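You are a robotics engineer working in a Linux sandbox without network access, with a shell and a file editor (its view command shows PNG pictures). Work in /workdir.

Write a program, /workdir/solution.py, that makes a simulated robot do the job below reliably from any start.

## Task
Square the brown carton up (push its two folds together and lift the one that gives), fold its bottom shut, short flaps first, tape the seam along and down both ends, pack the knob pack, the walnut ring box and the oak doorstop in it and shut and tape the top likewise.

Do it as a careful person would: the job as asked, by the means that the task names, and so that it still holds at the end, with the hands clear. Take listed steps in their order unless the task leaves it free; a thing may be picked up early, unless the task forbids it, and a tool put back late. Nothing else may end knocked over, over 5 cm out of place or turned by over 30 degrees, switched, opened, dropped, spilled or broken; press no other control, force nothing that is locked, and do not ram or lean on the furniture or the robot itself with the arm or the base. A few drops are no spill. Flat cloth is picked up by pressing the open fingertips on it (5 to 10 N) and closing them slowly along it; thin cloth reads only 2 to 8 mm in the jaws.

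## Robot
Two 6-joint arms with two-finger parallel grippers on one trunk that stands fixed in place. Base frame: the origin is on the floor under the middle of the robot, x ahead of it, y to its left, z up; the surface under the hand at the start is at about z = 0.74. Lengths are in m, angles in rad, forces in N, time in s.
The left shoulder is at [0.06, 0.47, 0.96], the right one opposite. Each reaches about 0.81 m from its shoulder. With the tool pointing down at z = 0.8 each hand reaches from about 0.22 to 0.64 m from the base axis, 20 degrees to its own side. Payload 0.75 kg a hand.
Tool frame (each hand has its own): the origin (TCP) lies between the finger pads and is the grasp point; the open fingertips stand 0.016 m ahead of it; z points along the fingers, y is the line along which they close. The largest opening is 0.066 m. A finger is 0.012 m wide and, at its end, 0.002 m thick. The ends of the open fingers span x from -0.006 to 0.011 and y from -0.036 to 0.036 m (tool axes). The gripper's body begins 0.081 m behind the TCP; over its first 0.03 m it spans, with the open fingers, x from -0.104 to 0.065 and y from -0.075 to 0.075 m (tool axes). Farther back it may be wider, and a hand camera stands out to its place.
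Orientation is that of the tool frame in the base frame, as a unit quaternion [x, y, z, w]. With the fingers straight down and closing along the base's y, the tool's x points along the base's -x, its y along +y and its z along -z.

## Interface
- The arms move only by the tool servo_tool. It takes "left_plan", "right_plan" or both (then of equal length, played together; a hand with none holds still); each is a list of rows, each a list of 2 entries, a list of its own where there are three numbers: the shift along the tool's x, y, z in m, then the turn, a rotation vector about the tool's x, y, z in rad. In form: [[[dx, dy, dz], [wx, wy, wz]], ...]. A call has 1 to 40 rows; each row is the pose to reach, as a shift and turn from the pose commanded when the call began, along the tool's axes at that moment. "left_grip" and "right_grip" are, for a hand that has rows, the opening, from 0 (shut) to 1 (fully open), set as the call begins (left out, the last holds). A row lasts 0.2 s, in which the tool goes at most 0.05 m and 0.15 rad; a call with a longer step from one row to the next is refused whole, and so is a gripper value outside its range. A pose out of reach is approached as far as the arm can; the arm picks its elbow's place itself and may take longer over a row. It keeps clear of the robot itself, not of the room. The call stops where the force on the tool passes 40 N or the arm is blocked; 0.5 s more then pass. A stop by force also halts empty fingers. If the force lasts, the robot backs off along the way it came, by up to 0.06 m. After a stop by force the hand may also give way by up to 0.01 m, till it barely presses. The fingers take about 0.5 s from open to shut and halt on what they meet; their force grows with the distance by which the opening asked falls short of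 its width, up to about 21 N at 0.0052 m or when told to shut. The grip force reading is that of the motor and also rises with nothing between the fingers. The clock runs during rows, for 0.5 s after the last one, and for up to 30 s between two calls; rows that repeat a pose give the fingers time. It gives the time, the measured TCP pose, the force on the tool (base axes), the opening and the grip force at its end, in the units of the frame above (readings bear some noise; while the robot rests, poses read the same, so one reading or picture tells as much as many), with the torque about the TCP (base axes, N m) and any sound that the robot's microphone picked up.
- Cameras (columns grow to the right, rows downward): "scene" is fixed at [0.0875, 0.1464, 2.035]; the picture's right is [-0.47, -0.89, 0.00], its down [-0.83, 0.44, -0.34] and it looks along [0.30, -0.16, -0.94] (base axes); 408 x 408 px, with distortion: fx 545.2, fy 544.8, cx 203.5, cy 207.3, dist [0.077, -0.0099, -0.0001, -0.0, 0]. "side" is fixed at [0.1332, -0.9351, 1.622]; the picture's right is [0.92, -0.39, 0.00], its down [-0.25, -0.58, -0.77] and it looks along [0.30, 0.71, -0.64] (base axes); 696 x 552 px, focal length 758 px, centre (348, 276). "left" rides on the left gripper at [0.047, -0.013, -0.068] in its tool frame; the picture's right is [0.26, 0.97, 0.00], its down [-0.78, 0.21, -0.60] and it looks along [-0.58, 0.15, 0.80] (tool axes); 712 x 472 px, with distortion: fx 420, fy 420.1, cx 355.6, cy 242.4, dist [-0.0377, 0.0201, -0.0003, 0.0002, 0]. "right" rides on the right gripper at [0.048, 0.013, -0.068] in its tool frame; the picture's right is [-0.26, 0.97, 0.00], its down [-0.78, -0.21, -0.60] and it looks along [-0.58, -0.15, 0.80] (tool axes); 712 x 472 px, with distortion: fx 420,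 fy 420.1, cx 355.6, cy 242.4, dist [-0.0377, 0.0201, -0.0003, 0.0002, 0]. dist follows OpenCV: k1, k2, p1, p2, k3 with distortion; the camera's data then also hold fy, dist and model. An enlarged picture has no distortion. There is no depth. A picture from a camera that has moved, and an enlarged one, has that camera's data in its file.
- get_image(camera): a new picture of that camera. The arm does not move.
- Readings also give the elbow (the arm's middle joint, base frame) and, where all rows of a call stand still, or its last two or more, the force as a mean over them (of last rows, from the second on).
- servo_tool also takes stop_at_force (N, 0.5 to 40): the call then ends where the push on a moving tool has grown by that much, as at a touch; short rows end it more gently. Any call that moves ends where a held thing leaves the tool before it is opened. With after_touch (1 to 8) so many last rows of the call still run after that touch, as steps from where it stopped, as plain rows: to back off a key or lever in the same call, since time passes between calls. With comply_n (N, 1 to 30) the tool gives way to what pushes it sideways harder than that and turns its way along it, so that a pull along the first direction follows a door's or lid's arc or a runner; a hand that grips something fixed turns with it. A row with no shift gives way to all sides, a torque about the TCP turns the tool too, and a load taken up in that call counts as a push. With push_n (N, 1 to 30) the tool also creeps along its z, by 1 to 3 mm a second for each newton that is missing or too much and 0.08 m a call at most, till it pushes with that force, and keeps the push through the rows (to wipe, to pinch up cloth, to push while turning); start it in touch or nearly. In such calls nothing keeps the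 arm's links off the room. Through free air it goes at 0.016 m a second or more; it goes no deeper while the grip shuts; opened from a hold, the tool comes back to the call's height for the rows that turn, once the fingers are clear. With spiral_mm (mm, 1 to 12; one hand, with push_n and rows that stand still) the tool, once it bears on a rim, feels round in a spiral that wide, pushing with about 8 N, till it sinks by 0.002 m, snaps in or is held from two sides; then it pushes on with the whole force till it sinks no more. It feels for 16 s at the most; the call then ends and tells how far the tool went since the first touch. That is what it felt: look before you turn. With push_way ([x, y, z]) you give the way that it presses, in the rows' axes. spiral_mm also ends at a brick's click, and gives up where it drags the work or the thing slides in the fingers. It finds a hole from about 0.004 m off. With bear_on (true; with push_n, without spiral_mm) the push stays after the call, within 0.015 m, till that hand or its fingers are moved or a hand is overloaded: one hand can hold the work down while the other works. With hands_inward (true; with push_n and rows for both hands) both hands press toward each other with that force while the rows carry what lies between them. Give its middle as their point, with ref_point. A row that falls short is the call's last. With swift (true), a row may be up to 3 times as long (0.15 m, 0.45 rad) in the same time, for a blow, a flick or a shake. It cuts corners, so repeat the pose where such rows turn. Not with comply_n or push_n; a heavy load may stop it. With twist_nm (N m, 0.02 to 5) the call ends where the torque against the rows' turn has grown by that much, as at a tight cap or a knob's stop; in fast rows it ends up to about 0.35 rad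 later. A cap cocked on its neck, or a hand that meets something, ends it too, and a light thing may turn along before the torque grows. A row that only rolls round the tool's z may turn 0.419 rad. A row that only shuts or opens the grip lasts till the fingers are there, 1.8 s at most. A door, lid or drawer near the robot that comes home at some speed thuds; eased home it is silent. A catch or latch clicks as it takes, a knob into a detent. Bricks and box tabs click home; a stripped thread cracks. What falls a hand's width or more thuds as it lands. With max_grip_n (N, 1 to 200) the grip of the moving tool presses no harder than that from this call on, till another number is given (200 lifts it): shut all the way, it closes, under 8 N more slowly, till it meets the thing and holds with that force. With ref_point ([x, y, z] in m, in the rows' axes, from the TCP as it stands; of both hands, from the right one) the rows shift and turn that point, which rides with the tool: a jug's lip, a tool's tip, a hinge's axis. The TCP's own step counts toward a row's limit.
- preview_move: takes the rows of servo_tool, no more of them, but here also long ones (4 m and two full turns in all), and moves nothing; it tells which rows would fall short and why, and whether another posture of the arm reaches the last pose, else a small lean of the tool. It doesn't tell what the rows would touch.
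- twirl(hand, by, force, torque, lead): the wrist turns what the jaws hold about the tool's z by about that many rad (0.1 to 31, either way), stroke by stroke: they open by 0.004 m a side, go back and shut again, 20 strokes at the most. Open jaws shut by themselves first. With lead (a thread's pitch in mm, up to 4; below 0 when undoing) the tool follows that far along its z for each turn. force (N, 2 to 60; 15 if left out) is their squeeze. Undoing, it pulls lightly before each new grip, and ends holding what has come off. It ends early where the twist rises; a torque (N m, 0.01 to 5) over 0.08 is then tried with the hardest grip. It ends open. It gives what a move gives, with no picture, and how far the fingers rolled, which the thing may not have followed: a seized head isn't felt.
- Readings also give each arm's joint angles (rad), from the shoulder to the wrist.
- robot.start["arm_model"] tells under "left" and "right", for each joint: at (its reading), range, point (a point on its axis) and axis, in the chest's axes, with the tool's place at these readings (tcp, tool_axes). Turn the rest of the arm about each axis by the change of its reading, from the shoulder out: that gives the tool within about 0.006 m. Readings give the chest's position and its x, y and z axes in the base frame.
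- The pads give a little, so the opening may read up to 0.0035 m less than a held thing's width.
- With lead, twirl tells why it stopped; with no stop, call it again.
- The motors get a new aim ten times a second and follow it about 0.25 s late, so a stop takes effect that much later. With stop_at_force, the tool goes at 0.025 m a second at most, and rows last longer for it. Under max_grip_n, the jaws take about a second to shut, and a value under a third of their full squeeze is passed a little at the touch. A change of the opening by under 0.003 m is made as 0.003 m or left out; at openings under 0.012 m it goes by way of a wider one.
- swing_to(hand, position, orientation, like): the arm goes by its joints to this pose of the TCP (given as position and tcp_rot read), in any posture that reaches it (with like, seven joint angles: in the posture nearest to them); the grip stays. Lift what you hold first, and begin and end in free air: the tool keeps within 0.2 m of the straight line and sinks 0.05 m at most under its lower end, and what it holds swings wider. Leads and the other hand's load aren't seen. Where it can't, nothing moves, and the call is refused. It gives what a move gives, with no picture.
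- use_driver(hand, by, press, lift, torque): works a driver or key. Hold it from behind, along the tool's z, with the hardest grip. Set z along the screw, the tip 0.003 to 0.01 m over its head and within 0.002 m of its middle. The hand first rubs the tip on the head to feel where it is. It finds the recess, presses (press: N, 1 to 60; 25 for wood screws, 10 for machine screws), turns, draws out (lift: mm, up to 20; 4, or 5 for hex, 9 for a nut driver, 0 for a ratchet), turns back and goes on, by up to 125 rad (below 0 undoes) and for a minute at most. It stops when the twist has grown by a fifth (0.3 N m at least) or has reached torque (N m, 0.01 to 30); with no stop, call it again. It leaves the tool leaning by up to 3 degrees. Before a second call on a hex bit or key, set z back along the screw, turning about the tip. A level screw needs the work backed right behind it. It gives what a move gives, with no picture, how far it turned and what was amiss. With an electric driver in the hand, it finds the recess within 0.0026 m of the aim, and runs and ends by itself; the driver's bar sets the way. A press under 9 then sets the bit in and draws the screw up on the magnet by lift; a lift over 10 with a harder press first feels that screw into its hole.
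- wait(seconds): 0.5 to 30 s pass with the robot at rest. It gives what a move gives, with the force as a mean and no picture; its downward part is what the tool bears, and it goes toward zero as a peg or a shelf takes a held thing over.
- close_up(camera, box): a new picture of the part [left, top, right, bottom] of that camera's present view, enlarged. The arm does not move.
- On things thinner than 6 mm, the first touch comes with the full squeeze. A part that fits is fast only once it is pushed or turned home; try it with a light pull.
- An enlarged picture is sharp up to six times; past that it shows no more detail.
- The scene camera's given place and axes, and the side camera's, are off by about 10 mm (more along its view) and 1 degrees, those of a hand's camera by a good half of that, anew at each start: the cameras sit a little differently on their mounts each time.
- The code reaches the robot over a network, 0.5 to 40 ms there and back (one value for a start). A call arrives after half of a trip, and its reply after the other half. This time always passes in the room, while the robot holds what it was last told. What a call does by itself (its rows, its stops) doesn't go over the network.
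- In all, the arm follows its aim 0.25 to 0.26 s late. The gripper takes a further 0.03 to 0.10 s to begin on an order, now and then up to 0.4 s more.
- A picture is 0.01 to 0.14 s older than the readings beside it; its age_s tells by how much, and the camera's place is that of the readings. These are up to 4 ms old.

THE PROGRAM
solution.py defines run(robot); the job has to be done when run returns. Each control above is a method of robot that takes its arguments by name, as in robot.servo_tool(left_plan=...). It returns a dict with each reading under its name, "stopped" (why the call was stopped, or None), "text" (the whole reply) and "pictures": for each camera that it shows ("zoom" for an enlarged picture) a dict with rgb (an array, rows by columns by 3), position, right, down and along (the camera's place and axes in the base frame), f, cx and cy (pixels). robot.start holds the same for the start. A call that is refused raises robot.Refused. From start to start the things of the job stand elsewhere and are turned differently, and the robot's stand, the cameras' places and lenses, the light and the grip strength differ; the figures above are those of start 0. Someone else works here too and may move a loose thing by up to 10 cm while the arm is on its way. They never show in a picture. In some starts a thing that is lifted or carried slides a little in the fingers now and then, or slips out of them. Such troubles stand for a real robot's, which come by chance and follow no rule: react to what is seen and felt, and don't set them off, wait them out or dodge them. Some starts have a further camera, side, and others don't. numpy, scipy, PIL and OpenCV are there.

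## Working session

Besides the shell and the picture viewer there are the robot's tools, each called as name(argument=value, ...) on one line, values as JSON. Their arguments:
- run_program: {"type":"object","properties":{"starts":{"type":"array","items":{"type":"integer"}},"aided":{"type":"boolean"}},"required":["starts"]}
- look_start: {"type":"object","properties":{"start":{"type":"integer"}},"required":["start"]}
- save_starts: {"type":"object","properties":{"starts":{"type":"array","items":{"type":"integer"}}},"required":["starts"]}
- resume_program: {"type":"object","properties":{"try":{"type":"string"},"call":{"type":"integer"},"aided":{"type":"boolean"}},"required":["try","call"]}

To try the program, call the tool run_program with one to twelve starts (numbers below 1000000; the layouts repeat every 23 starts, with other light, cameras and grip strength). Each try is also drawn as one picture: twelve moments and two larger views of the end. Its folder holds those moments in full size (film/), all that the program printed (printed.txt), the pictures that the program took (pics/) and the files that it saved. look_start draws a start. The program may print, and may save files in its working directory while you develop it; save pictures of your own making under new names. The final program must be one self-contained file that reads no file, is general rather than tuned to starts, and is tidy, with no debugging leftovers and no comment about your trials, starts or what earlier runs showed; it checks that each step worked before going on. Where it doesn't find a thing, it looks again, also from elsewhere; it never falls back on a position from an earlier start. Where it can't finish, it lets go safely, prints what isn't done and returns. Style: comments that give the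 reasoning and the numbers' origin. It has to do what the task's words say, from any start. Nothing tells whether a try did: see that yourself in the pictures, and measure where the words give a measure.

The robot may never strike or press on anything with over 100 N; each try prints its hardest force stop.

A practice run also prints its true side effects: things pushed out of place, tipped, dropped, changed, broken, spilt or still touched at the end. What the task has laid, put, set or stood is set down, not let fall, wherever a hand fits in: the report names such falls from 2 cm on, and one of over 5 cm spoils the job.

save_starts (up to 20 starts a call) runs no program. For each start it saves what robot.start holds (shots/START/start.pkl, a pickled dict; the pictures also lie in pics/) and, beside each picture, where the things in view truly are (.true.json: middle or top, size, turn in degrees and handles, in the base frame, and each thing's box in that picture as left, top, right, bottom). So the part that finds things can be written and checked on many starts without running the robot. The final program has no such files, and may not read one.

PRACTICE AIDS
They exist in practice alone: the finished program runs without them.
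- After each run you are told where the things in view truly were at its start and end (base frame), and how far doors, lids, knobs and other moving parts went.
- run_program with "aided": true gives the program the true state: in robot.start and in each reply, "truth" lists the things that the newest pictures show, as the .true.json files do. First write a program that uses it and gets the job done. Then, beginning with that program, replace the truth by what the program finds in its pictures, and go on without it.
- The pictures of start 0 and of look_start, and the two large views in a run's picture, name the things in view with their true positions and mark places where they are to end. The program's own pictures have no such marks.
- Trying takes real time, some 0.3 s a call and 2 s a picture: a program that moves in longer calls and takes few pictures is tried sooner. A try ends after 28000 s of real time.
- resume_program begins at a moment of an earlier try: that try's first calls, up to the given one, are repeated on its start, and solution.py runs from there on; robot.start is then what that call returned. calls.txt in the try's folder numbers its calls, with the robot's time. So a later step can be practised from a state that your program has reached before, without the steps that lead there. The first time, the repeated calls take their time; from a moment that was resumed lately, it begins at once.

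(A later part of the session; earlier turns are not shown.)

```bash
cd /workdir; cat src/a_core.py
```

```text
"""Squares up a flat carton, shuts and tapes its bottom, packs three things, shuts and tapes its top.

Lengths are in metres. Poses are 4 x 4 matrices; a hand's pose is that of the point between its
fingertips, with the tool's axes. Joint angles are in radians, all other angles in degrees.
"""
import itertools
from collections import namedtuple
from contextlib import suppress
from functools import partial

import cv2
import numpy as np
from scipy.optimize import least_squares
from scipy.spatial.transform import Rotation

TABLE = 0.74        # height of the table top; both hands feel for it, which ties all heights to it
TIP = 0.016         # the fingertips stand this far ahead of the TCP
FULL_OPEN = 0.066


class Failed(Exception):
    """A step did not have the effect that it should have."""


# ---------------------------------------------------------------------------------------- geometry

def shift(x=0.0, y=0.0, z=0.0):
    pose = np.eye(4)
    pose[:3, 3] = x, y, z
    return pose


def motion(offset, rotvec):
    pose = shift(*offset)
    pose[:3, :3] = cv2.Rodrigues(np.asarray(rotvec, float))[0]
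    return pose


def turn_x(angle):
    return motion((0, 0, 0), (np.radians(angle), 0, 0))


def turn_y(angle):
    return motion((0, 0, 0), (0, np.radians(angle), 0))


def turn_z(angle):
    return motion((0, 0, 0), (0, 0, np.radians(angle)))


def on_table(x, y, yaw=0.0):
    return shift(x, y, TABLE) @ turn_z(yaw)


def yaw_of(pose):
    return np.degrees(np.arctan2(pose[1, 0], pose[0, 0]))


def rotvec_of(pose):
    return Rotation.from_matrix(pose[:3, :3]).as_rotvec()


def place(pose, points):
    return np.asarray(points, float) @ pose[:3, :3].T + pose[:3, 3]


def blend(a, b, share):
    """The pose that lies the given share of the way from a to b."""
    pose = a @ motion((0, 0, 0), share * rotvec_of(inv(a) @ b))
    pose[:3, 3] = a[:3, 3] + share * (b[:3, 3] - a[:3, 3])
    return pose


def distance(a, b):
    """How far apart two poses are, as a length and as an angle in radians."""
    return norm(a[:3, 3] - b[:3, 3]), norm(rotvec_of(inv(a) @ b))


def wrap(angle, period=360.0):
    return (angle + period / 2) % period - period / 2


def sin(angle):
    return np.sin(np.radians(angle))


def cos(angle):
    return np.cos(np.radians(angle))


def block(xs, ys, zs):
    """The corners of a block; its bounds are given in millimetres."""
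    return np.array(list(itertools.product(xs, ys, zs)), float) / 1000


inv, norm = np.linalg.inv, np.linalg.norm
DOWN = turn_y(180)  # fingers down and closing along y; the bulky side of the hand points to +x
LEVEL = np.eye(3)[:2]


# -------------------------------------------------------------------------------------------- arms

# The hand as convex solids, measured in pictures of it: finger rail, camera, bulky side, wrist.
HAND_BODY = [block((-21, 21), (-80, 80), (-122, -95)), block((22, 65), (-26, 26), (-113, -88)),
             block((-125, -22), (-22, 22), (-160, -113)), block((-35, 35), (-35, 35), (-230, -120))]


def fingers(width):
    """The last 45 mm of both fingers, which taper to their tips, as measured in pictures."""
    one = np.vstack([block((-1.4, 8.5), (0.2, 1.3), (0,)), block((-18.3, 17.2), (5.1, 21.5), (-45,))])
    return [(one + (0, width / 2, 0)) * (1, side, 1) for side in (1, -1)]


def whole_fingers(width, start=0.0):
    """Both fingers, generously, from a distance behind their tips up to the rail."""
    one = np.vstack([block((-3 - 0.4 * start, 10 + 0.3 * start), (-1, 3 + 0.5 * start), (1 - start,)),
                     block((-30, 30), (-1, 38), (-70, -95))])
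    return [(one + (0, width / 2, 0)) * (1, side, 1) for side in (1, -1)]


def hand_at(pose, width):
    return [place(pose, part) for part in HAND_BODY + whole_fingers(width)]


HAND_POINTS = np.vstack(hand_at(np.eye(4), FULL_OPEN))


class Arm:
    """One arm's kinematics, with the errors of its readings: an offset for each joint and a shift."""

    # Link lengths, and the upper arm's built-in bend, as robot.start["arm_model"] has them.
    UPPER, FORE, HAND, BEND = 0.3059, 0.3000, 0.1997 + TIP, 0.1974
    REACH = 0.592   # of the wrist; a stretched arm cannot make up for its sag
    STIFFNESS = np.array([72, 225, 220, 95, 140, 30])   # N m per rad, from the joints' lag under known loads

    def __init__(self, name, start):
        self.name = name
        self.side = 1 if name == "left" else -1
        model = start["arm_model"][name]
        self.shoulder = np.add(model["point"][1], start["chest position"])
        self.limits = np.delete(model["range"], 2, axis=0) + (0.02, -0.02)  # joint 3 is a dummy
        self.errors = np.zeros(9)
        self.load = []      # what the hand holds, as solids in its own frame
        self.put_back = None    # the step that returns this to where it was taken from
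        self.busy = False   # it holds the work, and must not be parked for a better view
        self.far = 0.615    # the leaflets' stands begin here at the nearest
        self.read(start)
        self.rebase()

    def read(self, reply):
        self.joints = np.delete(reply[self.name + "_joint angles"], 2)
        turned = Rotation.from_quat(reply[self.name + "_tcp_rot"]).as_rotvec()
        self.reading = motion(reply[self.name + "_position"], turned) @ shift(z=TIP)
        self.width = reply[self.name + "_grip_width"]
        self.pressure = reply[self.name + "_wrist_force"][2] - 2    # on the way down, 2 N of it are the joints' friction

    def rebase(self):
        """Takes the measured pose for the commanded one, as the robot does after a stop."""
        self.command = self.reading
        self.aim_at(self.joints)

    def aim_at(self, posture):
        self.goal, self.posture = self.actual(posture), posture
        self.lead = np.zeros(3)     # how far the command has to lie beyond the goal for the hand to get there
        self.force = np.zeros(3)    # what the fingertips are to push with at the goal
        self.deeper = 0.0           # how much lower than reckoned they have to be sent for that

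    def leaning(self, lean, roll):
        """The hand's attitude, leaning out to its own side. At a roll of 90 its bulky side is outward, at -90 inward."""
        return turn_x(-self.side * lean) @ turn_z(self.side * roll) @ DOWN

    def nominal(self, joints):
        waist, upper, elbow, roll, pitch, spin = np.degrees(joints)
        base = shift(*self.shoulder) @ turn_z(-self.side * waist)
        wrist = (base @ turn_y(upper + np.degrees(self.BEND)) @ shift(z=self.UPPER)
                 @ turn_y(elbow - 90 - np.degrees(self.BEND)) @ shift(x=self.FORE))
        return (wrist @ turn_x(-self.side * roll) @ turn_y(pitch) @ turn_x(-self.side * spin)
                @ turn_y(90) @ shift(z=self.HAND))

    def actual(self, joints, errors=None):
        errors = self.errors if errors is None else errors
        return shift(*errors[6:]) @ self.nominal(joints + errors[:6])

    @property
    def pose(self):
        return self.actual(self.joints) @ inv(self.nominal(self.joints)) @ self.reading

    def jacobian(self, joints):
        return np.array([(self.nominal(joints + step) - self.nominal(joints))[:3, 3] for step in 1e-5 * np.eye(6)]) / 1e-5

    def give(self, joints, force):
        """How far the soft joints must be commanded past a posture for the fingertips to push with a force."""
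        return self.jacobian(joints) @ force / self.STIFFNESS if force.any() else 0.0

    def hardness(self):
        """The force for each metre by which fingertips that cannot slide are sent deeper; it is 1 to 5 N a millimetre."""
        jacobian = self.jacobian(self.joints)
        return inv(jacobian.T / self.STIFFNESS @ jacobian)[2, 2]

    def solids(self):
        """The whole arm as convex solids, a little too large, for telling what it hides."""
        pose, bulk = self.pose, block(*[(-48, 48)] * 3)
        waist, upper = np.degrees(self.joints[:2])
        elbow = place(shift(*self.shoulder) @ turn_z(-self.side * waist) @ turn_y(upper + np.degrees(self.BEND)),
                      (0, 0, self.UPPER))
        links = itertools.pairwise([self.shoulder, elbow, place(pose, (0, 0, -self.HAND))])
        return [np.vstack([bulk + a, bulk + b]) for a, b in links] + hand_at(pose, self.width)

    def wrist(self, pose):
        return pose[:3, 3] - self.HAND * pose[:3, 2] - self.errors[6:] - self.shoulder

    def solutions(self, pose):
        """Both postures (as they would be read) for a pose; one beyond reach gives the stretched arm."""
        wrist = self.wrist(pose)
        span = min(norm(wrist), self.UPPER + self.FORE - 0.004)
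        azimuth, rise = np.arctan2(wrist[1], wrist[0]), np.arcsin(wrist[2] / norm(wrist))
        at_shoulder = np.arccos((self.UPPER ** 2 + span ** 2 - self.FORE ** 2) / (2 * self.UPPER * span))
        at_wrist = np.arcsin(np.sin(at_shoulder) * self.UPPER / self.FORE)
        upper, droop = np.pi / 2 - rise - at_shoulder - self.BEND, at_wrist - rise
        rest = inv(turn_z(np.degrees(azimuth)) @ turn_y(np.degrees(droop))) @ pose @ turn_y(-90)
        found = []
        for flip in (1, -1):
            roll = np.arctan2(flip * rest[1, 0], -flip * rest[2, 0])
            spin = np.arctan2(flip * rest[0, 1], flip * rest[0, 2])
            joints = np.array([-self.side * azimuth, upper, droop + np.pi / 2 - upper, -self.side * roll,
                               flip * np.arccos(np.clip(rest[0, 0], -1, 1)), -self.side * spin])
            found.append(wrap(joints - self.errors[:6], 2 * np.pi))
        return found

    def follow(self, poses, posture, slack):
        """The postures that lead through neighbouring poses from the given one on."""
        path = []
        for pose in poses:
            turns = [wrap(joints - posture, 2 * np.pi) for joints in self.solutions(pose)]
            posture = np.clip(posture + min(turns, key=norm), *self.limits.T)
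            short, askew = distance(self.actual(posture), pose)
            if short > slack or askew > 10 * slack:
                raise Failed(f"the {self.name} arm does not reach {np.round(pose[:3, 3], 3)}")
            path.append(posture)
        return path

    def posture_for(self, poses):
        """The posture from which the arm gets through all poses farthest from its joints' ends, or None."""
        if max(norm(self.wrist(pose)) for pose in poses) > self.REACH:
            return None
        dense = [poses[0]] + interpolate({self: poses[0]}, {self: poses}, 0.03, 0.2)[self]
        best, best_room = None, -np.inf
        for first in self.solutions(poses[0]):
            try:
                path = np.array(self.follow(dense, first, slack=0.002))
            except Failed:
                continue
            room = min((path - self.limits[:, 0])[:, 3:].min(), (self.limits[:, 1] - path)[:, 3:].min())
            if room > best_room:
                best, best_room = path[0], room
        return best

    def parked(self, wrist):
        """The arm drawn in high and to its own side, out of the scene camera's view of the work."""
        return np.r_[-0.7, -0.65, 2.2, wrist]

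    def route(self, end, obstacles):
        """Postures up to `end`, so close to each other that the robot follows the same joint path."""
        def through(*stops):
            return [joints for a, b in itertools.pairwise(stops)
                    for joints in np.linspace(a, b, int(np.abs(b - a).max() / 0.12) + 2)[1:]]

        def raised(joints, height):
            pose = self.actual(joints)
            pose[2, 3] = height + max(self.actual(ends)[2, 3] for ends in (start, end))
            return np.clip(min(self.solutions(pose), key=lambda other: norm(other - joints)), *self.limits.T)

        def drawn_in(joints, share):
            return joints + share * (self.parked(joints[3:]) - joints)

        # The arm goes no farther out of its way than it must, and rather keeps a load over the table.
        start = self.posture
        floor = min(TABLE + 0.08, *(self.outline(joints)[:, 2].min() - 0.005 for joints in (start, end)))
        detours = ([(drawn_in, 0)] + [(raised, height) for height in (0.01, 0.04, 0.1, 0.2) if self.load]
                   + [(drawn_in, share) for share in (0.3, 0.6, 1)])
        for detour, amount in detours:
            path = through(start, detour(start, amount), detour(end, amount), end)
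            if self.stays_clear(path, floor, obstacles):
                break
        return path

    def outline(self, joints):
        return place(self.actual(joints), np.vstack([HAND_POINTS, *self.load]))

    def stays_clear(self, postures, floor, obstacles=()):
        """Whether hand and load stay above a floor, the robot's stand and upright cylinders, and short of the leaflets.

        Those that face the robot lean back; those that face away overhang to 35 mm behind their foot.
        """
        x, y, z = np.vstack([self.outline(joints) for joints in postures]).T
        return (np.all(z > np.where(x < 0.23, 0.85, floor))
                and np.all((x < self.far + np.minimum(0.005 + 0.45 * (z - TABLE), 0.03)) | (z > 1.03))
                and all(np.all((z > top) | (np.hypot(x - cx, y - cy) > radius)) for cx, cy, radius, top in obstacles))


def interpolate(starts, paths, step, turn):
    """Fills in poses, the same number for each arm, so that none is more than a step from the last."""
    dense = {arm: [starts[arm]] for arm in paths}
    for i in range(max(map(len, paths.values()))):
        legs = {arm: (dense[arm][-1], path[min(i, len(path) - 1)]) for arm, path in paths.items()}
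        count = max(np.max(np.divide(distance(*leg), (step, turn))) for leg in legs.values())
        count = max(1, int(np.ceil(count - 1e-6)))
        for arm, leg in legs.items():
            dense[arm] += [blend(*leg, (j + 1) / count) for j in range(count)]
    return {arm: poses[1:] for arm, poses in dense.items()}


def together(steps):
    """Turns a list of poses for several hands into a path for each hand."""
    return {arm: [poses[arm] for poses in steps] for arm in steps[0]}


class Mover:
    """Moves the hands to true poses, in spite of the readings' errors and the soft joints."""

    def __init__(self, robot):
        self.robot = robot
        self.left, self.right = self.arms = Arm("left", robot.start), Arm("right", robot.start)

    def play(self, postures, grip=None, hold=1, **options):
        """Sends the arms through postures, as rows of tool poses."""
        paths = {arm: [arm.nominal(joints) @ shift(z=-TIP) for joints in path] for arm, path in postures.items()}
        rows = interpolate({arm: arm.command @ shift(z=-TIP) for arm in paths}, paths, 0.048, 0.145)
        rows = {arm: poses + poses[-1:] * hold for arm, poses in rows.items()}
        if grip is not None:
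            options.update({arm.name + "_grip": grip[arm] if isinstance(grip, dict) else grip for arm in rows})
        for first in range(0, max(map(len, rows.values())), 40):
            for arm, poses in rows.items():
                steps = [shift(z=TIP) @ inv(arm.command) @ pose for pose in poses[first:first + 40]]
                options[arm.name + "_plan"] = [[s[:3, 3].tolist(), rotvec_of(s).tolist()] for s in steps]
            reply = self.robot.servo_tool(**options)
            trouble = reply["stopped"] or next((reply[key] for key in reply if "out of reach" in key), None)
            for arm in self.arms:
                arm.read(reply)
                if reply["stopped"] or any(key.startswith(arm.name) and "out of reach" in key for key in reply):
                    arm.rebase()
                elif arm in rows:
                    arm.command = rows[arm][first:first + 40][-1] @ shift(z=TIP)
                    if trouble:
                        arm.aim_at(arm.joints)
            if trouble:
                raise Failed(trouble)

    def move(self, paths, step=0.03, turn=0.12, push=None, **options):
        """Moves straight through true poses; on the way each hand's push changes to the given one, or to none."""
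        paths = {arm: path if isinstance(path, list) else [path] for arm, path in paths.items()}
        dense = interpolate({arm: arm.goal for arm in paths}, paths, step, turn)
        postures, forces, push = {}, {}, push or {}
        for arm, poses in dense.items():
            arm.deeper *= arm in push
            lead = arm.lead - (0, 0, arm.deeper)
            postures[arm] = arm.follow([shift(*lead) @ pose for pose in poses], arm.posture, 0.012 + norm(lead))
            forces[arm] = np.linspace(arm.force, push.get(arm, np.zeros(3)), len(poses) + 1)[1:]
        self.play({arm: [joints + arm.give(joints, force) for joints, force in zip(path, forces[arm])]
                   for arm, path in postures.items()}, **options)
        for arm, poses in dense.items():
            arm.goal, arm.posture, arm.force = poses[-1], postures[arm][-1], forces[arm][-1]

    def learn(self, arms, axes=np.eye(3), point=(0, 0, 0), within=0.0):
        """Leads from now on by what the hands' point trails along the axes. Returns the arms that trailed."""
        lags = {arm: axes.T @ axes @ (place(arm.goal, point) - place(arm.pose, point)) for arm in arms}
        trailing = [arm for arm in arms if norm(lags[arm]) > within]
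        for arm in trailing:
            arm.lead = np.clip(arm.lead + 0.9 * lags[arm], -0.03, 0.03)
        return trailing

    def settle(self, paths, within=0.002, axes=np.eye(3), point=(0, 0, 0), **options):
        """Moves, then corrects along the given axes until the hands' point is where it should be."""
        self.move(paths, **options)
        for _ in range(4):
            trailing = self.learn(paths, axes, point, within)
            if not trailing:
                break
            self.stay(trailing)

    def press(self, paths, force, within=2.5, **options):
        """Moves while pressing down, then corrects the hands' heights until each of them reads that force."""
        self.move(paths, push={arm: (0, 0, -force) for arm in paths}, **options)
        for _ in range(4):
            amiss = [arm for arm in paths if abs(arm.pressure - force) > within]
            if not amiss:
                break
            for arm in amiss:
                arm.deeper += np.clip(0.8 * (force - arm.pressure) / arm.hardness(), -0.005, 0.005)
            self.stay(amiss)

    def stay(self, arms, **options):
        self.move({arm: arm.goal for arm in arms}, push={arm: arm.force for arm in arms}, **options)

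    def grip(self, arms, width):
        self.stay(arms, grip=min(width / FULL_OPEN, 1.0), hold=3)

    def rise(self, arms, height, **options):
        self.move({arm: shift(z=height) @ arm.goal for arm in arms}, **options)

    def obstacles(self):
        return []

    def swing(self, postures, **options):
        """Goes joint by joint to postures, by way of the parking place where the direct way is unsafe."""
        for arm, end in postures.items():
            if arm.posture[4] * end[4] < 0:
                self.bend_over(arm, end)
        self.play({arm: arm.route(end, self.obstacles()) for arm, end in postures.items()}, **options)
        for arm, end in postures.items():
            arm.aim_at(end)
            if np.abs(arm.joints - end).max() > 0.5:
                arm.aim_at(arm.joints)
                raise Failed(f"the {arm.name} arm ended in another posture")

    def bend_over(self, arm, end):
        """Bends the wrist to its other side. Rows of poses cannot lead through a straight wrist."""
        before, after = (arm.parked((end[3], np.copysign(0.5, joints[4]), end[5])) for joints in (arm.posture, end))
        self.swing({arm: before}, hold=0)
        tcp = arm.nominal(after) @ shift(z=-TIP)
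        arm.read(self.robot.swing_to(hand=arm.name, position=tcp[:3, 3].tolist(), like=np.insert(after, 2, 0).tolist(),
                                     orientation=Rotation.from_matrix(tcp[:3, :3]).as_quat().tolist()))
        arm.command, arm.posture = arm.nominal(after), after

    def approach(self, plans, **options):
        """Swings to the first pose of each plan, in a posture that serves for the whole plan."""
        postures = {arm: arm.posture_for(plan) for arm, plan in plans.items()}
        if any(posture is None for posture in postures.values()):
            raise Failed("the work is out of reach")
        self.swing(postures, **options)

    @staticmethod
    def in_reach(plan, options):
        """The first of the options for which the arms get through plan(option)."""
        for option in options:
            if all(arm.posture_for(poses) is not None for arm, poses in plan(option).items()):
                return option
        raise Failed("the work is out of reach")

    def park(self, *arms):
        away = {arm: arm.parked(arm.posture[3:]) for arm in arms or self.arms if not arm.busy}
        away = {arm: posture for arm, posture in away.items() if np.abs(posture - arm.posture).max() > 0.05}
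        if away:
            self.swing(away)
```

```bash
cd /workdir; cat src/d_things.py src/e_look.py src/z_job.py
```

```text
# ------------------------------------------------------------------------------------------ things

# The carton, measured in pictures: half its length and width to the middle of the board, and so on.
HALF_LENGTH, HALF_WIDTH, WALL, FLAP, BOARD = 0.097, 0.067, 0.096, 0.066, 0.0035
HALF_FLAT = 0.1613


def card(view):
    return np.minimum(view.warm, 0.6) / 0.35


def reddish(view):
    return np.clip(view.red - 0.08, 0, 0.45) / 0.3


def orange_or_red(view):
    """For the gun on the table, where the top of its roll may glare a pale yellow or white."""
    lit = np.clip((view.light + view.red + 0.7) / 0.3, 0, 1)    # unlike the brownish floor
    return np.max([reddish(view), lit * card(view), np.clip(view.light - 0.1, 0, 0.3) / 0.25], axis=0)


def white_or_blue(view):
    return np.clip(view.light, -0.1, 0.25) / 0.35 + np.clip(-view.warm, 0, 0.6) / 0.4


class Thing:
    """Something on the table. Its state is x, y and yaw, followed by whatever else its shape takes."""

    def __init__(self, name, shape, period, state=(0.44, -0.02, 0.0), spread=(), field=card, area=(0.22, 0.3)):
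        self.name, self.period, self.field = name, period, field
        self.shape = shape if callable(shape) else partial(list, shape)
        self.state, self.spread = np.array(state, float), np.r_[0.02, 0.02, 10.0, spread]
        self.home, self.area = state[:2], area      # where to search: a centre and its extent
        self.size = 2 * norm(np.vstack(self.shape(*state[3:]))[:, :2], axis=1).max()
        self.seen = False       # it is on the table, at its state
        self.known = False      # it has been there, at least

    @property
    def pose(self):
        return on_table(*self.state[:3])

    @property
    def top(self):
        return np.vstack(self.solids())[:, 2].max()

    def facing(self, yaw):
        """Of the poses in which it looks the same, the one nearest to a yaw."""
        return on_table(*self.state[:2], yaw + wrap(self.state[2] - yaw, self.period))

    def solids(self, state=None):
        state = self.state if state is None else state
        return [place(on_table(*state[:3]), solid) for solid in self.shape(*state[3:])]


class Item(Thing):
    """A thing to pack. It is taken across its y; `off_centre` is how far along its x a grip is still safe."""

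    def __init__(self, name, solid, period, off_centre, field=card):
        super().__init__(name, [solid], period, field=field)
        self.width, self.height, self.off_centre = np.ptp(solid[:, 1]), solid[:, 2].max(), off_centre
        self.opening = min(self.width + 0.02, FULL_OPEN)

    def grip(self, turn, along, tilt, lean=0):
        """A hand's pose in the item's frame, with the fingertips at least 7 mm below its top."""
        tips = shift(along, 0, self.height - (0.013 if lean else 0.010))
        return turn_z(turn) @ tips @ turn_x(lean) @ turn_y(-tilt) @ DOWN @ shift(x=-0.0035)


def make_items():
    """In the order of packing. The doorstop's +x is its tall end."""
    wedge = np.vstack([block((-55,), (-19, 19), (0, 4)), block((35, 50), (-19, 19), (34,)),
                       block((55,), (-19, 19), (0, 28))])
    return [Item("knob pack", block((-47.5, 47.5), (-25, 25), (0, 32)), 180, 0.033, white_or_blue),
            Item("oak doorstop", wedge, 360, 0.040),
            Item("walnut ring box", block((-27, 27), (-27, 27), (0, 38)), 90, 0.012)]


def cylinder(x, y, radius, zs):
    return np.array([(x + radius * cos(a), y + radius * sin(a), z) for a in range(0, 360, 15) for z in zs]) / 1000


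# The tape gun as it lies, its nose toward +x: the roll, the handle, and the middle of the roller.
GUN_SHAPE = [cylinder(38, 9, 54, (3, 53)),
             np.vstack([block((-152, -22), (-28.5, -6), (17, 39)), block((-152, -22), (-23.5, -11), (12, 44))])]
ROLLER = np.array([0.141, -0.050, 0.029])

# Flat, the carton's x runs from the fold that stays down to the one that gives; +y is its top.
FLAT_SHAPE = [block((-161.3, 161.3), (-48, 48), (0, 9)), block((-157.6, 157.6), (-114, 114), (0, 9))]


def lying_shape(angle):
    """The carton lying on a long wall, with its short walls at an angle to that; the origin is under that wall."""
    base = block((-98.5, 98.5), (-114, 114), (0,))
    return [np.vstack([base, base + (0.134 * cos(angle), 0, 0.134 * sin(angle) + BOARD)])]


def standing_shape(rim, shear, *flaps):
    """The standing carton, with x along the seam. An upper flap stands upright at 0 degrees and is shut at 90."""
    # The boards do not meet at the corners, the flaps still less than the walls. The short flaps fold a board lower.
    low = rim - BOARD
    solids = [np.vstack([block((-95, 95), (-68.5, 68.5), (1000 * rim,)), block((-93, 93), (-68.5, 68.5), (0,)),
                         block((-98.5, 98.5), (-65, 65), (1000 * low,)), block((-98.5, 98.5), (-63, 63), (0,))])]
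    creases = [(0, HALF_LENGTH, low, 63), (180, HALF_LENGTH, low, 63), (90, HALF_WIDTH, rim, 93), (270, HALF_WIDTH, rim, 93)]
    for (turn, out, height, half), angle in zip(creases, flaps):
        solids.append(place(turn_z(turn) @ shift(out, 0, height) @ turn_y(-angle),
                            block((-1.7, 1.7), (-half, half), (0, 1000 * FLAP))))
    return [solid @ np.array([[1, 0, 0], [sin(shear), cos(shear), 0], [0, 0, 1]]) for solid in solids]


class Plan:
    """The table seen from above as a grid of 4 mm cells, for telling what is in the way."""

    CELL, ORIGIN, SHAPE = 0.004, np.array([0.1, -0.7]), (300, 175)

    @classmethod
    def points(cls):
        rows, columns = np.indices(cls.SHAPE)
        return np.dstack([cls.ORIGIN + cls.CELL * np.dstack([columns, rows]), np.full(cls.SHAPE, TABLE)])

    @classmethod
    def covered(cls, solids, below=0.045, margin=0.0):
        """The cells under those parts of convex solids that are lower than `below` over the table."""
        cells = np.zeros(cls.SHAPE, np.uint8)
        for solid in solids:
            low, high = solid[solid[:, 2] < TABLE + below], solid[solid[:, 2] >= TABLE + below, None]
            if len(low):
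                cuts = low + (high - low) * (TABLE + below - low[:, 2:]) / (high[..., 2:] - low[:, 2:])
                outline = (np.vstack([low, *cuts])[:, :2] - cls.ORIGIN) / cls.CELL
                cv2.fillConvexPoly(cells, cv2.convexHull(np.int32(outline * 16)), 1, shift=4)
        return cv2.distanceTransform(1 - cells, cv2.DIST_L2, 3) <= margin / cls.CELL if margin else cells > 0


class Watcher(Rig):
    """Finds the things and keeps track of them."""

    def __init__(self, robot):
        super().__init__(robot)
        self.carton = Thing("carton", FLAT_SHAPE, 180, (0.43, -0.15, 0.0))
        self.gun = Thing("tape gun", GUN_SHAPE, 360, (0.46, -0.46, 0.0), field=orange_or_red, area=(0.13, 0.18))
        self.items = make_items()     # those not yet packed

    def obstacles(self):
        carton = self.carton
        return [(*carton.state[:2], carton.size / 2 + 0.03, carton.top + 0.025)] if carton.top > TABLE + 0.03 else []

    def others(self, thing):
        return [solid for other in (self.carton, self.gun, *self.items) if other.seen and other is not thing
                for solid in other.solids()]

    def match(self, thing, views, state, glimpse=False):
        """Takes the state that fits the pictures best near a given one, if they bear it out.

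        If a glimpse will do, a thing that the arms hide almost wholly keeps its state unless what shows of it disagrees.
        """
        loads = [place(arm.pose, solid) for arm in self.arms for solid in arm.load]
        for view in views:
            view.hidden = view.hidden + self.others(thing) + loads
        attempt = partial(fit, views, thing.field, thing.solids, spread=thing.spread, within=1.5 + 5 * thing.size)
        best = attempt(state)
        if best[1] < 0.7 and isinstance(thing, Item):      # a like-coloured edge nearby may have caught the fit
            nearby = (attempt(state + (*step, 0), reaches=(0.005, 0.003)) for step in 0.005 * np.r_[np.eye(2), -np.eye(2)])
            best = max(best, *nearby, key=lambda result: result[1])
        if isinstance(thing, Item) and thing.period == 360:     # from above, a wedge's two ends look much alike
            turned = attempt(best[0] + (0, 0, 180))
            best = turned if turned[1] > best[1] + 0.1 else best
        state, support, in_sight = best
        self.note(thing, views, state, support, in_sight)
        stayed = thing.seen and norm(state[:2] - thing.state[:2]) < 0.008 and abs(state[2] - thing.state[2]) < 6
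        if in_sight < 0.25:
            return glimpse and (in_sight < 0.12 or support > 0.7 and stayed)
        # Two long sides alone, or the gun's roll, give up to 0.65; that is enough only if the thing has not moved.
        if support < (0.58 if stayed and glimpse else 0.7) or (thing is self.gun and in_sight < 0.8 and not stayed):
            return False
        thing.state, thing.seen, thing.known = state, True, True
        return True

    def note(self, *args):
        pass

    def close_view(self, thing, state):
        return self.zoom(np.vstack(thing.solids(state)).mean(0), 1.15 * thing.size + 0.08)

    def glance(self, thing, glimpse=False):
        """Looks where the thing was, with the arms where they are."""
        return self.match(thing, [self.close_view(thing, thing.state)], thing.state, glimpse)

    def search_in(self, thing, view, centre, extent):
        centre, field = np.r_[centre, TABLE], thing.field(view) * (1 - view.mask(self.others(thing)))
        yaws = thing.state[2] + np.arange(-thing.period / 2, thing.period / 2, 5 if thing.size > 0.2 else 10)
        # A thing looks the same only over a part of the picture, so a wide area is searched in tiles.
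        counts = np.int32(np.divide(extent, 0.2 * norm(view.pose[:3, 3] - centre))) + 1
        tiles = itertools.product(*(np.linspace(-e, e, 2 * n + 1)[1::2] for e, n in zip(extent, counts)), [0])
        _, *found = max(search(view, field, thing.shape(*thing.state[3:]), centre + tile, extent / counts, yaws)
                        for tile in tiles)
        return np.r_[found, thing.state[3:]]

    def find(self, thing):
        """Looks where the thing was, then round about and all over the table from above, then from both hands."""
        if thing.seen and self.glance(thing):
            return
        self.park()
        x, y = thing.state[:2]
        around, halves = ((x, y), (0.11, 0.11)), [((0.44, y), (0.22, 0.2)) for y in (0.1, -0.45)]
        for centre, extent in [around] * thing.known + [(thing.home, thing.area), *halves]:
            state = self.search_in(thing, self.zoom(np.r_[centre, TABLE], 0.75), centre, extent)
            if self.match(thing, [self.close_view(thing, state)], state):
                return
        # From these poses a hand sees the table from its front edge on.
        outlooks = [(self.left, 0.12), (self.right, -0.12), (self.right, -0.45), (self.right, -0.33)]
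        for arm, y in sorted(outlooks, key=lambda outlook: abs(outlook[1] - thing.state[1]))[:3]:
            if arm.busy or arm.load:
                continue
            self.approach({arm: [shift(0.27, y, 1.0) @ turn_y(10) @ DOWN]}, grip=1.0, hold=2)
            view = self.hand_view(arm)
            state = self.search_in(thing, view, (0.44, y), (0.22, 0.2))
            self.park(arm)
            if self.match(thing, [view], state):
                return
        thing.seen = False
        raise Failed(f"the {thing.name} is not to be seen")

    def close_in(self, thing, plan, by_hand=False, **options):
        """Brings the hands to the first poses of plan() and looks again, as somebody may have moved the thing."""
        def stayed():
            return np.all(np.less(distance(before, thing.pose), (0.015, 0.2)))

        false_alarms = 0    # with the hands in the way, the view may be too poor to tell
        for _ in range(6):
            paths, before = plan(), thing.pose
            self.approach(paths, hold=2, **options)
            self.learn(paths)
            if false_alarms == 2:
                return
            views = [self.hand_view(arm) for arm in paths] if by_hand else [self.close_view(thing, thing.state)]
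            if self.match(thing, views, thing.state, glimpse=True) and stayed():
                return
            self.park()
            self.find(thing)
            false_alarms += stayed()
        raise Failed(f"the {thing.name} is not where the hands go for it")


# ----------------------------------------------------------------------------------------- the job

class Job(Packer):
    """Runs the steps, and after any trouble gets the hands clear so that the step can begin anew."""

    def let_go(self):
        for arm in self.arms:
            arm.busy = False
            if arm.width < 0.012:   # nothing that is carried is this thin
                arm.load = []
        pinching = [arm for arm in self.arms if 0.0005 < arm.width < 0.012]
        if pinching:
            self.grip(pinching, 0.033)
        clear = self.carton.top + 0.06
        for arm in self.arms:
            back = shift(z=0.01) @ arm.goal @ shift(z=-0.025)
            low = arm.outline(arm.posture)[:, 2].min()
            if low < clear:
                with suppress(Failed):      # at the end of its reach the arm gets clear by parking
                    self.move({arm: [back, shift(z=clear - low) @ back]}, step=0.015)
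        self.park()
        for arm in self.arms:
            if arm.load:
                arm.put_back()

    def succeeds(self, step, *arguments):
        try:
            step(*arguments)
            return True
        except (Failed, self.robot.Refused) as trouble:
            print(f"Trouble: {trouble}")
        for _ in range(3):
            with suppress(Failed, self.robot.Refused):
                self.let_go()
                break
        return False

    def steps(self):
        yield "measuring the robot", self.calibrate
        yield "finding the things", self.survey
        yield "squaring the carton up", self.square_up
        yield "standing it bottom up", self.stand_up
        yield "shutting and taping the bottom", self.shut
        yield "turning it over", self.turn_over
        for item in self.items:
            yield f"packing the {item.name}", partial(self.pack, item)
        yield "shutting and taping the top", self.shut

    def square_up(self):
        self.drag()
        self.square()

    def debug(self, *a):
        pass


def run(robot):
    job = Job(robot)
    steps = list(job.steps())
    for done, (_, step) in enumerate(steps):
        if not any(job.succeeds(step) for _ in range(4)):
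            print("Not done:", "; ".join(name for name, _ in steps[done:]))
            return
    print("The carton is packed, shut and taped.")
```

```bash
cd /workdir; cat src/f_items.py src/k_pack.py; cat dev/t4.py
```

```text
# ------------------------------------------------------------------------------------ moving items

WORK = np.array([0.37, -0.03])      # where both hands reach all of the standing carton
# What the standing carton takes up as it is turned there, and the hands' bulky sides as they turn it over.
STANDING_ROOM = [place(on_table(*WORK), solid) for solid in (
    cylinder(0, 0, 125, (0, 160)), block((-50, 50), (150, 215), (0, 160)), block((-50, 50), (-215, -150), (0, 160)))]
PACKING_PLACE = on_table(*WORK) @ shift(-0.005, 0.015)      # the left arm is at full stretch here
PACK_TILT = 24      # lifts the hand's bulky side over the carton's standing flap

# A way to take an item: the arm, and the hand's pose in the item's frame.
Way = namedtuple("Way", "arm grip")


class Handler(Watcher):
    """Picks the items up and sets them aside."""

    packing = False     # the carton stands where it will while the next item is taken up

    def survey(self):
        """Finds everything, and which part of the table is there to set things on."""
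        for thing in (self.carton, self.gun, *self.items):
            self.find(thing)
        self.park()
        # The things have been laid out well clear of the stands.
        self.left.far = self.right.far = far = max(self.left.far, np.vstack(self.others(None))[:, 0].max() + 0.025)
        x, y, _ = Plan.points().T.swapaxes(1, 2)
        self.table = self.table_top(self.overview()) & (x > 0.282) & (x < far - 0.009) & (y > self.gun.state[1])
        self.feel_table()

    def table_top(self, view):
        """The cells of the grey surface that runs on from between the things without a sharp edge; its shadows are soft."""
        points = Plan.points()
        pixels = view.project(points)
        steps = cv2.morphologyEx(np.dstack([view.light, view.warm]), cv2.MORPH_GRADIENT, np.ones((3, 3))).max(2)
        light, warm, step = sample(view.light, pixels, -9.0), sample(view.warm, pixels), sample(steps, pixels)
        bare = (light > -0.7) & (light < 0.25) & (np.abs(warm) < 0.2) & (step < 0.15)
        _, parts = cv2.connectedComponents(cv2.morphologyEx(np.uint8(bare), cv2.MORPH_OPEN, np.ones((7, 7))))
        feet = np.vstack(self.others(None))
        between = Plan.covered([np.array([thing.pose[:3, 3] for thing in (self.carton, self.gun, *self.items)])])
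        top = Plan.covered([np.vstack([feet, points[np.isin(parts, parts[between]) & (parts > 0)]])], 1.0)
        return cv2.erode(np.uint8(top), np.ones((3, 3))) > 0    # which keeps things off its wooden edge

    def feel_table(self):
        """Lowers each shut hand on a bare spot until it stays behind, which ties the heights of arms and camera to the table."""
        touches = []
        for arm in self.arms:
            spots = Plan.points()[self.table & ~Plan.covered(self.others(None), 1.0, 0.035)]
            spots = (shift(*spot) @ DOWN for spot in spots[np.argsort(norm(spots - (*WORK, TABLE), axis=1))])
            spot = next(spot for spot in spots if norm(arm.wrist(spot)) < arm.REACH - 0.02)
            self.approach({arm: [shift(z=0.1) @ spot, spot]}, grip=0.0)
            self.move({arm: shift(z=0.025) @ spot})
            self.learn([arm])
            self.move({arm: shift(z=0.008) @ spot}, step=0.006)
            while arm.pose[2, 3] - arm.goal[2, 3] < 0.006:
                if arm.goal[2, 3] < TABLE - 0.03:
                    raise Failed("the table is not felt")
                self.rise([arm], -0.004)
            touches.append((arm, arm.joints, inv(arm.nominal(arm.joints)) @ arm.reading))
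            self.debug("felt %.4f" % arm.pose[2, 3])
            self.rise([arm], 0.1)
            self.park(arm)
            for thing in (self.carton, *self.items):
                self.find(thing)
            if (Plan.covered(self.others(None), 1.0, 0.018) & Plan.covered([spot[None, :3, 3]])).any():
                raise Failed("something has been put where the table was to be felt")
        self.touches = touches
        self.solve()

    @staticmethod
    def over(hand):
        """A pose short of a grip, from which the hand's camera sees what is to be gripped."""
        return shift(z=0.03) @ hand @ shift(0.02, 0, -0.05)

    def in_the_way_of(self, item, *more, margin=0.0):
        """Heights over the table, each with the cells in which something reaches up to it."""
        solids = self.others(item) + list(more)
        return [(high, Plan.covered([s for s in solids if low < s[:, 2].max() - TABLE <= high], 1.0, margin))
                for low, high in ((0.015, 0.042), (0.042, 0.065), (0.065, 0.18))]

    def can_work(self, arm, hand, item, blocked):
        """Whether the arm gets down to a grip on the table, with room for the opened fingers."""
        if norm(arm.wrist(hand)) > arm.REACH - 0.005:
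            return False
        solids = [np.vstack(ends) for ends in zip(hand_at(hand, item.opening), hand_at(self.over(hand), item.opening))]
        if any(cells.any() and (Plan.covered(solids, height) & cells).any() for height, cells in blocked):
            return False
        posture = arm.posture_for([hand, self.over(hand)])
        return posture is not None and posture[4] > 0 and arm.stays_clear([posture], TABLE + 0.003)

    def ways(self, item, pose, blocked, leans):
        """The ways to take an item at a pose: those that serve for packing, and others for each of the leans.

        A hand that tilts along the item, or leans a little across it, reaches farther.
        """
        grips = [item.grip(turn, item.off_centre, PACK_TILT) for turn in range(0, 360, item.period)]
        for lean, tilt, turn in itertools.product(leans, (20, 0, 45, -20, -45), range(0, 360, min(item.period, 180))):
            along = 0.03 * cos(turn) if item.period == 360 else -0.8 * item.off_centre * tilt / 45
            grips.append(item.grip(turn, along, tilt, lean))
        return (Way(arm, grip) for grip, arm in itertools.product(grips, self.arms)
                if self.can_work(arm, pose @ grip, item, blocked))

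    def free_spots(self, item, zones):
        """Poses for the item on the table, outside the zones and clear of all else; the remotest first."""
        gun = place(self.gun.pose, np.vstack([*GUN_SHAPE, ROLLER]))
        taken = [Plan.covered(self.others(item), 1.0, 0.018), Plan.covered([gun], 1.0, 0.045), *zones]
        free, points, spots = np.uint8(self.table & ~np.any(taken, axis=0)), Plan.points(), []
        for yaw in range(0, 360, 30):
            corners = place(turn_z(yaw), item.shape()[0])[:, :2] / Plan.CELL + 17
            footprint = cv2.fillConvexPoly(np.zeros((35, 35), np.uint8), cv2.convexHull(np.int32(corners + 0.5)), 1)
            spots += [(x, y, yaw) for x, y, _ in points[cv2.erode(free, footprint) > 0]]
        spots = np.random.default_rng(0).permutation(spots)[:400]
        return [on_table(*spot) for spot in sorted(spots, key=lambda spot: -spot[0] - abs(spot[1]))]

    def plan_move(self, item, zones):
        """A way and a spot outside the first zone, and as many more as can be; if possible one to pack the item from.

        Where no arm reaches both the item and such a spot, it is a spot from which the other arm can go on.
        """
        def moves(start, spots, leans):
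            ways = list(self.ways(item, start, now, leans))
            return ((way, spot) for spot in spots for way in ways if self.can_work(way.arm, spot @ way.grip, item, now))

        now = self.in_the_way_of(item)
        carton = place(self.carton.facing(0) if self.packing else PACKING_PLACE, block((-105, 105), (-76, 76), (0, 166)))
        later, ample = (self.in_the_way_of(item, carton, margin=margin) for margin in (0, 0.008))
        midway = self.free_spots(item, [])
        midway.sort(key=lambda spot: norm(spot[:2, 3] - (0.3, -0.1 * np.sign(item.state[1]))))
        demands = [(zones[:count], leans) for count in range(len(zones), 0, -1) for leans in ((), (0,))]
        for outside, leans in demands or [([], ())]:
            goals = [spot for spot in self.free_spots(item, outside) if any(self.ways(item, spot, later, leans))]
            goals.sort(key=lambda spot: not any(self.ways(item, shift(0.008) @ spot, ample, leans)))    # some to spare
            relays = (move for move in itertools.islice(moves(item.pose, midway, (0, 15, -15)), 0, 100, 10)
                      if any(moves(move[1], goals, (0,))))
            direct = itertools.chain(moves(item.pose, goals, (0,)), moves(item.pose, goals, (15, -15)))
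            if move := next(direct, None) or next(relays, None):
                return move
        return None

    def seat(self, arm, grip, shape, field, views, swivels=(0,)):
        """Sees how a thing sits in the fingers, where it may slide and swivel. Returns that grip and how well it fits."""
        def solids(x):
            return [place(arm.pose @ motion(x[:3], x[3:]) @ inv(grip), solid) for solid in shape]

        spread = np.array([0.005, 0.001, 0.005, 0.02, 0.07, 0.02])
        found, support, _ = max((fit(views, field, solids, np.radians([0, 0, 0, 0, swivel, 0]), spread)
                                 for swivel in swivels), key=lambda result: result[1])
        self.debug("seat", found, support, (views, solids(found), arm.pose))
        grip = grip @ inv(motion(found[:3], found[3:])) if support > 0.55 else grip
        arm.load = [place(inv(grip), solid) for solid in shape]
        return grip, support

    def check_hold(self, arm, item, grip):
        if arm.width < 0.012:
            raise Failed(f"the {item.name} is not in the hand")
        return self.seat(arm, grip, item.shape(), item.field, [self.hand_view(arm)])[0]

    def pick(self, item, choose):
        """Takes the item up as choose() has it, which returns a way and a place; returns arm, grip and that place."""
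        def plan():
            chosen[:] = way, _ = choose()
            hand = item.pose @ way.grip
            return {way.arm: [self.over(hand), hand]}

        chosen = []
        self.close_in(item, plan, by_hand=True, grip=item.opening / FULL_OPEN)
        (arm, grip), target = chosen
        hand = item.pose @ grip
        self.settle({arm: shift(z=0.028) @ hand}, step=0.015)
        self.settle({arm: hand}, step=0.01, within=0.0025)
        self.grip([arm], 0)
        item.seen = False
        arm.load = [place(inv(grip), solid) for solid in item.shape()]
        arm.put_back = partial(self.set_down, arm, item, grip, item.pose)
        self.move({arm: [shift(z=0.025) @ hand, self.over(hand)]}, step=0.015)
        if abs(arm.width - item.width) > 0.008:
            raise Failed(f"the {item.name} is not held squarely")
        self.check_hold(arm, item, grip)
        return arm, grip, target

    def set_down(self, arm, item, grip, spot):
        self.approach({arm: [self.over(spot @ grip), spot @ grip]}, hold=2)
        self.learn([arm])
        seat = self.check_hold(arm, item, grip)
        # What has swivelled in the fingers is levelled by the table.
        hand = shift(*(spot @ seat)[:3, 3] - (spot @ grip)[:3, 3]) @ spot @ grip
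        self.settle({arm: shift(z=0.025) @ hand}, within=0.003)
        self.settle({arm: hand}, step=0.008, within=0.003)
        self.grip([arm], item.opening)
        arm.load = []
        item.state, item.seen = np.r_[spot[:2, 3], yaw_of(spot)], True
        self.move({arm: [shift(z=0.025) @ hand, self.over(hand)]})
        self.park(arm)

    def set_aside(self, item, zones):
        def choose():
            if move := self.plan_move(item, zones):
                return move
            raise Failed(f"there is no room for the {item.name}")

        self.find(item)
        arm, grip, spot = self.pick(item, choose)
        self.set_down(arm, item, grip, spot)

    def rearrange(self, misplaced, zones):
        """Sets items aside until none is misplaced. Where one cannot be moved, its neighbour makes room for the hand."""
        stuck = []
        for _ in range(10):
            for item in self.items:
                self.find(item)
            if not any(map(misplaced, self.items)):
                return
            # From left to right, as the room on the left is scarce and only the left arm reaches it.
            item = min(filter(misplaced, self.items), key=lambda item: (stuck.count(item), -item.state[1]))
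            neighbours = sorted(self.items, key=lambda other: norm(other.state[:2] - item.state[:2]))[1:]
            if stuck.count(item) > len(neighbours) + 1:
                break
            if item in stuck and neighbours:
                self.succeeds(self.set_aside, neighbours[(stuck.count(item) - 1) % len(neighbours)],
                              [Plan.covered(item.solids(), margin=0.11), *zones, Plan.covered(STANDING_ROOM)])
            if not self.succeeds(self.set_aside, item, zones):
                stuck.append(item)
        raise Failed("the items cannot be put where they are needed")

    def make_room(self, needed, *later):
        """Clears the items from under the solids of the next step, and if possible from those of later ones."""
        crowded = Plan.covered(needed, margin=0.008)
        self.rearrange(lambda item: (Plan.covered(item.solids()) & crowded).any(),
                       [Plan.covered(solids, margin=0.016) for solids in (needed, *later, STANDING_ROOM)])


# ----------------------------------------------------------------------------------------- packing

# Where the fingertips let each item go along the seam, how the hand leans for that, and how high the item then is.
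# The finger rail just fits between the short flaps, so the hand leans to reach toward the ends.
STOWAGE = {"knob pack": (0.048, 20, 0.018), "oak doorstop": (-0.048, -20, 0.018), "walnut ring box": (-0.003, 0, 0.008)}
FLOOR = 0.008


class Packer(Taper):
    """Lays the items side by side across the upright carton."""

    def stow_path(self, arm, item, grip):
        """The hand's poses from over the carton down to where it lets go.

        The item goes in at the middle. Lower down it moves close to the far long wall, which makes room for the
        hand's camera on the near side and brings the hand's bulky side clear of the far flap.
        """
        along, lean, high = STOWAGE[item.name]
        nominal = turn_y(-PACK_TILT) @ DOWN
        grip = turn_z(90 * round(yaw_of(nominal @ inv(grip)) / 90)) @ grip
        off_centre = grip[0, 3]

        def hand(share, across, up):
            tip = (share * along, -arm.side * across, FLOOR + grip[2, 3] + up)
            return self.carton.facing(0) @ shift(*tip) @ turn_y(-share * lean) @ turn_z(-90 * arm.side) @ nominal

        aside = min(0.048, off_centre + 0.060 - np.vstack(item.shape())[:, 0].max())
        return [hand(0, off_centre - 0.03, 0.20), hand(0, off_centre, 0.175), hand(0, off_centre, 0.135),
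                hand(0, aside, 0.085), hand(1, aside, 0.06), hand(1, aside, high)]

    def packing_ways(self, item):
        return self.ways(item, item.pose, self.in_the_way_of(item), leans=())

    def gets_at(self, item, carton):
        """Whether the item could be taken for packing, at once or after being set elsewhere, with the carton at a pose."""
        state, self.carton.state = self.carton.state, np.r_[carton[:2, 3], 0, self.carton.state[3:]]
        result = any(self.packing_ways(item)) or self.plan_move(item, [])
        self.carton.state = state
        return result

    def pack(self, item):
        def choose():
            aside = PACKING_PLACE @ shift(y=-0.14 if item.state[1] > -0.06 else 0.08)
            if not self.gets_at(item, self.carton.facing(0)) and self.gets_at(item, aside):
                self.turn_by_flap(aside, slack=2.5)     # the other hand slides it back
            self.rearrange(lambda other: other is item and not any(self.packing_ways(item)), [])
            return next(self.packing_ways(item)), None

        self.packing = False
        self.turn_by_flap(PACKING_PLACE, slack=1.25)
        self.packing = True
        self.find(item)
        arm, grip, _ = self.pick(item, choose)
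        if not self.in_place(PACKING_PLACE, slack=2.5):
            self.turn_by_flap(PACKING_PLACE, slack=1.25)
        arm.busy = True
        self.close_in(self.carton, lambda: {arm: self.stow_path(arm, item, grip)})
        path = self.stow_path(arm, item, self.check_hold(arm, item, grip))
        self.settle({arm: path[1]})
        for pose in path[2:]:
            self.settle({arm: pose}, step=0.01, turn=0.08, within=0.003)
            self.debug("stow")
        if arm.width < item.width - 0.007:
            raise Failed(f"the {item.name} is no longer in the hand")
        self.grip([arm], item.width + 0.01)
        arm.load, arm.busy = [], False
        self.items.remove(item)
        self.move({arm: path[-2::-1]}, step=0.015)
        self.debug("packed")
        self.park(arm)
from dry import *
pl=Dry.play
def spy(s,postures,**k):
    w=where()
    if 'gun' in w and s.right in postures and s.right.load:
        print(w[-28:],np.round([np.degrees(np.arccos((s.right.actual(q)@inv(s.held))[2,2])) for q in postures[s.right]]).astype(int)[::2], np.round(s.right.actual(postures[s.right][-1])[:3,3],2))
    pl(s,postures,**k)
Dry.play=spy
for n in (14,9):
    g=setup(n,0); g.items=[]; g.expect(on_table(*WORK-.008,TAPE_YAW),RIM_BOTTOM_UP,85,65); g.moved=None
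    g.take_gun(); g.bring_gun(); g.left.busy=False
    g.move({g.right:g.gun_hand(-60,110,0)}); g.put_gun_back()
```

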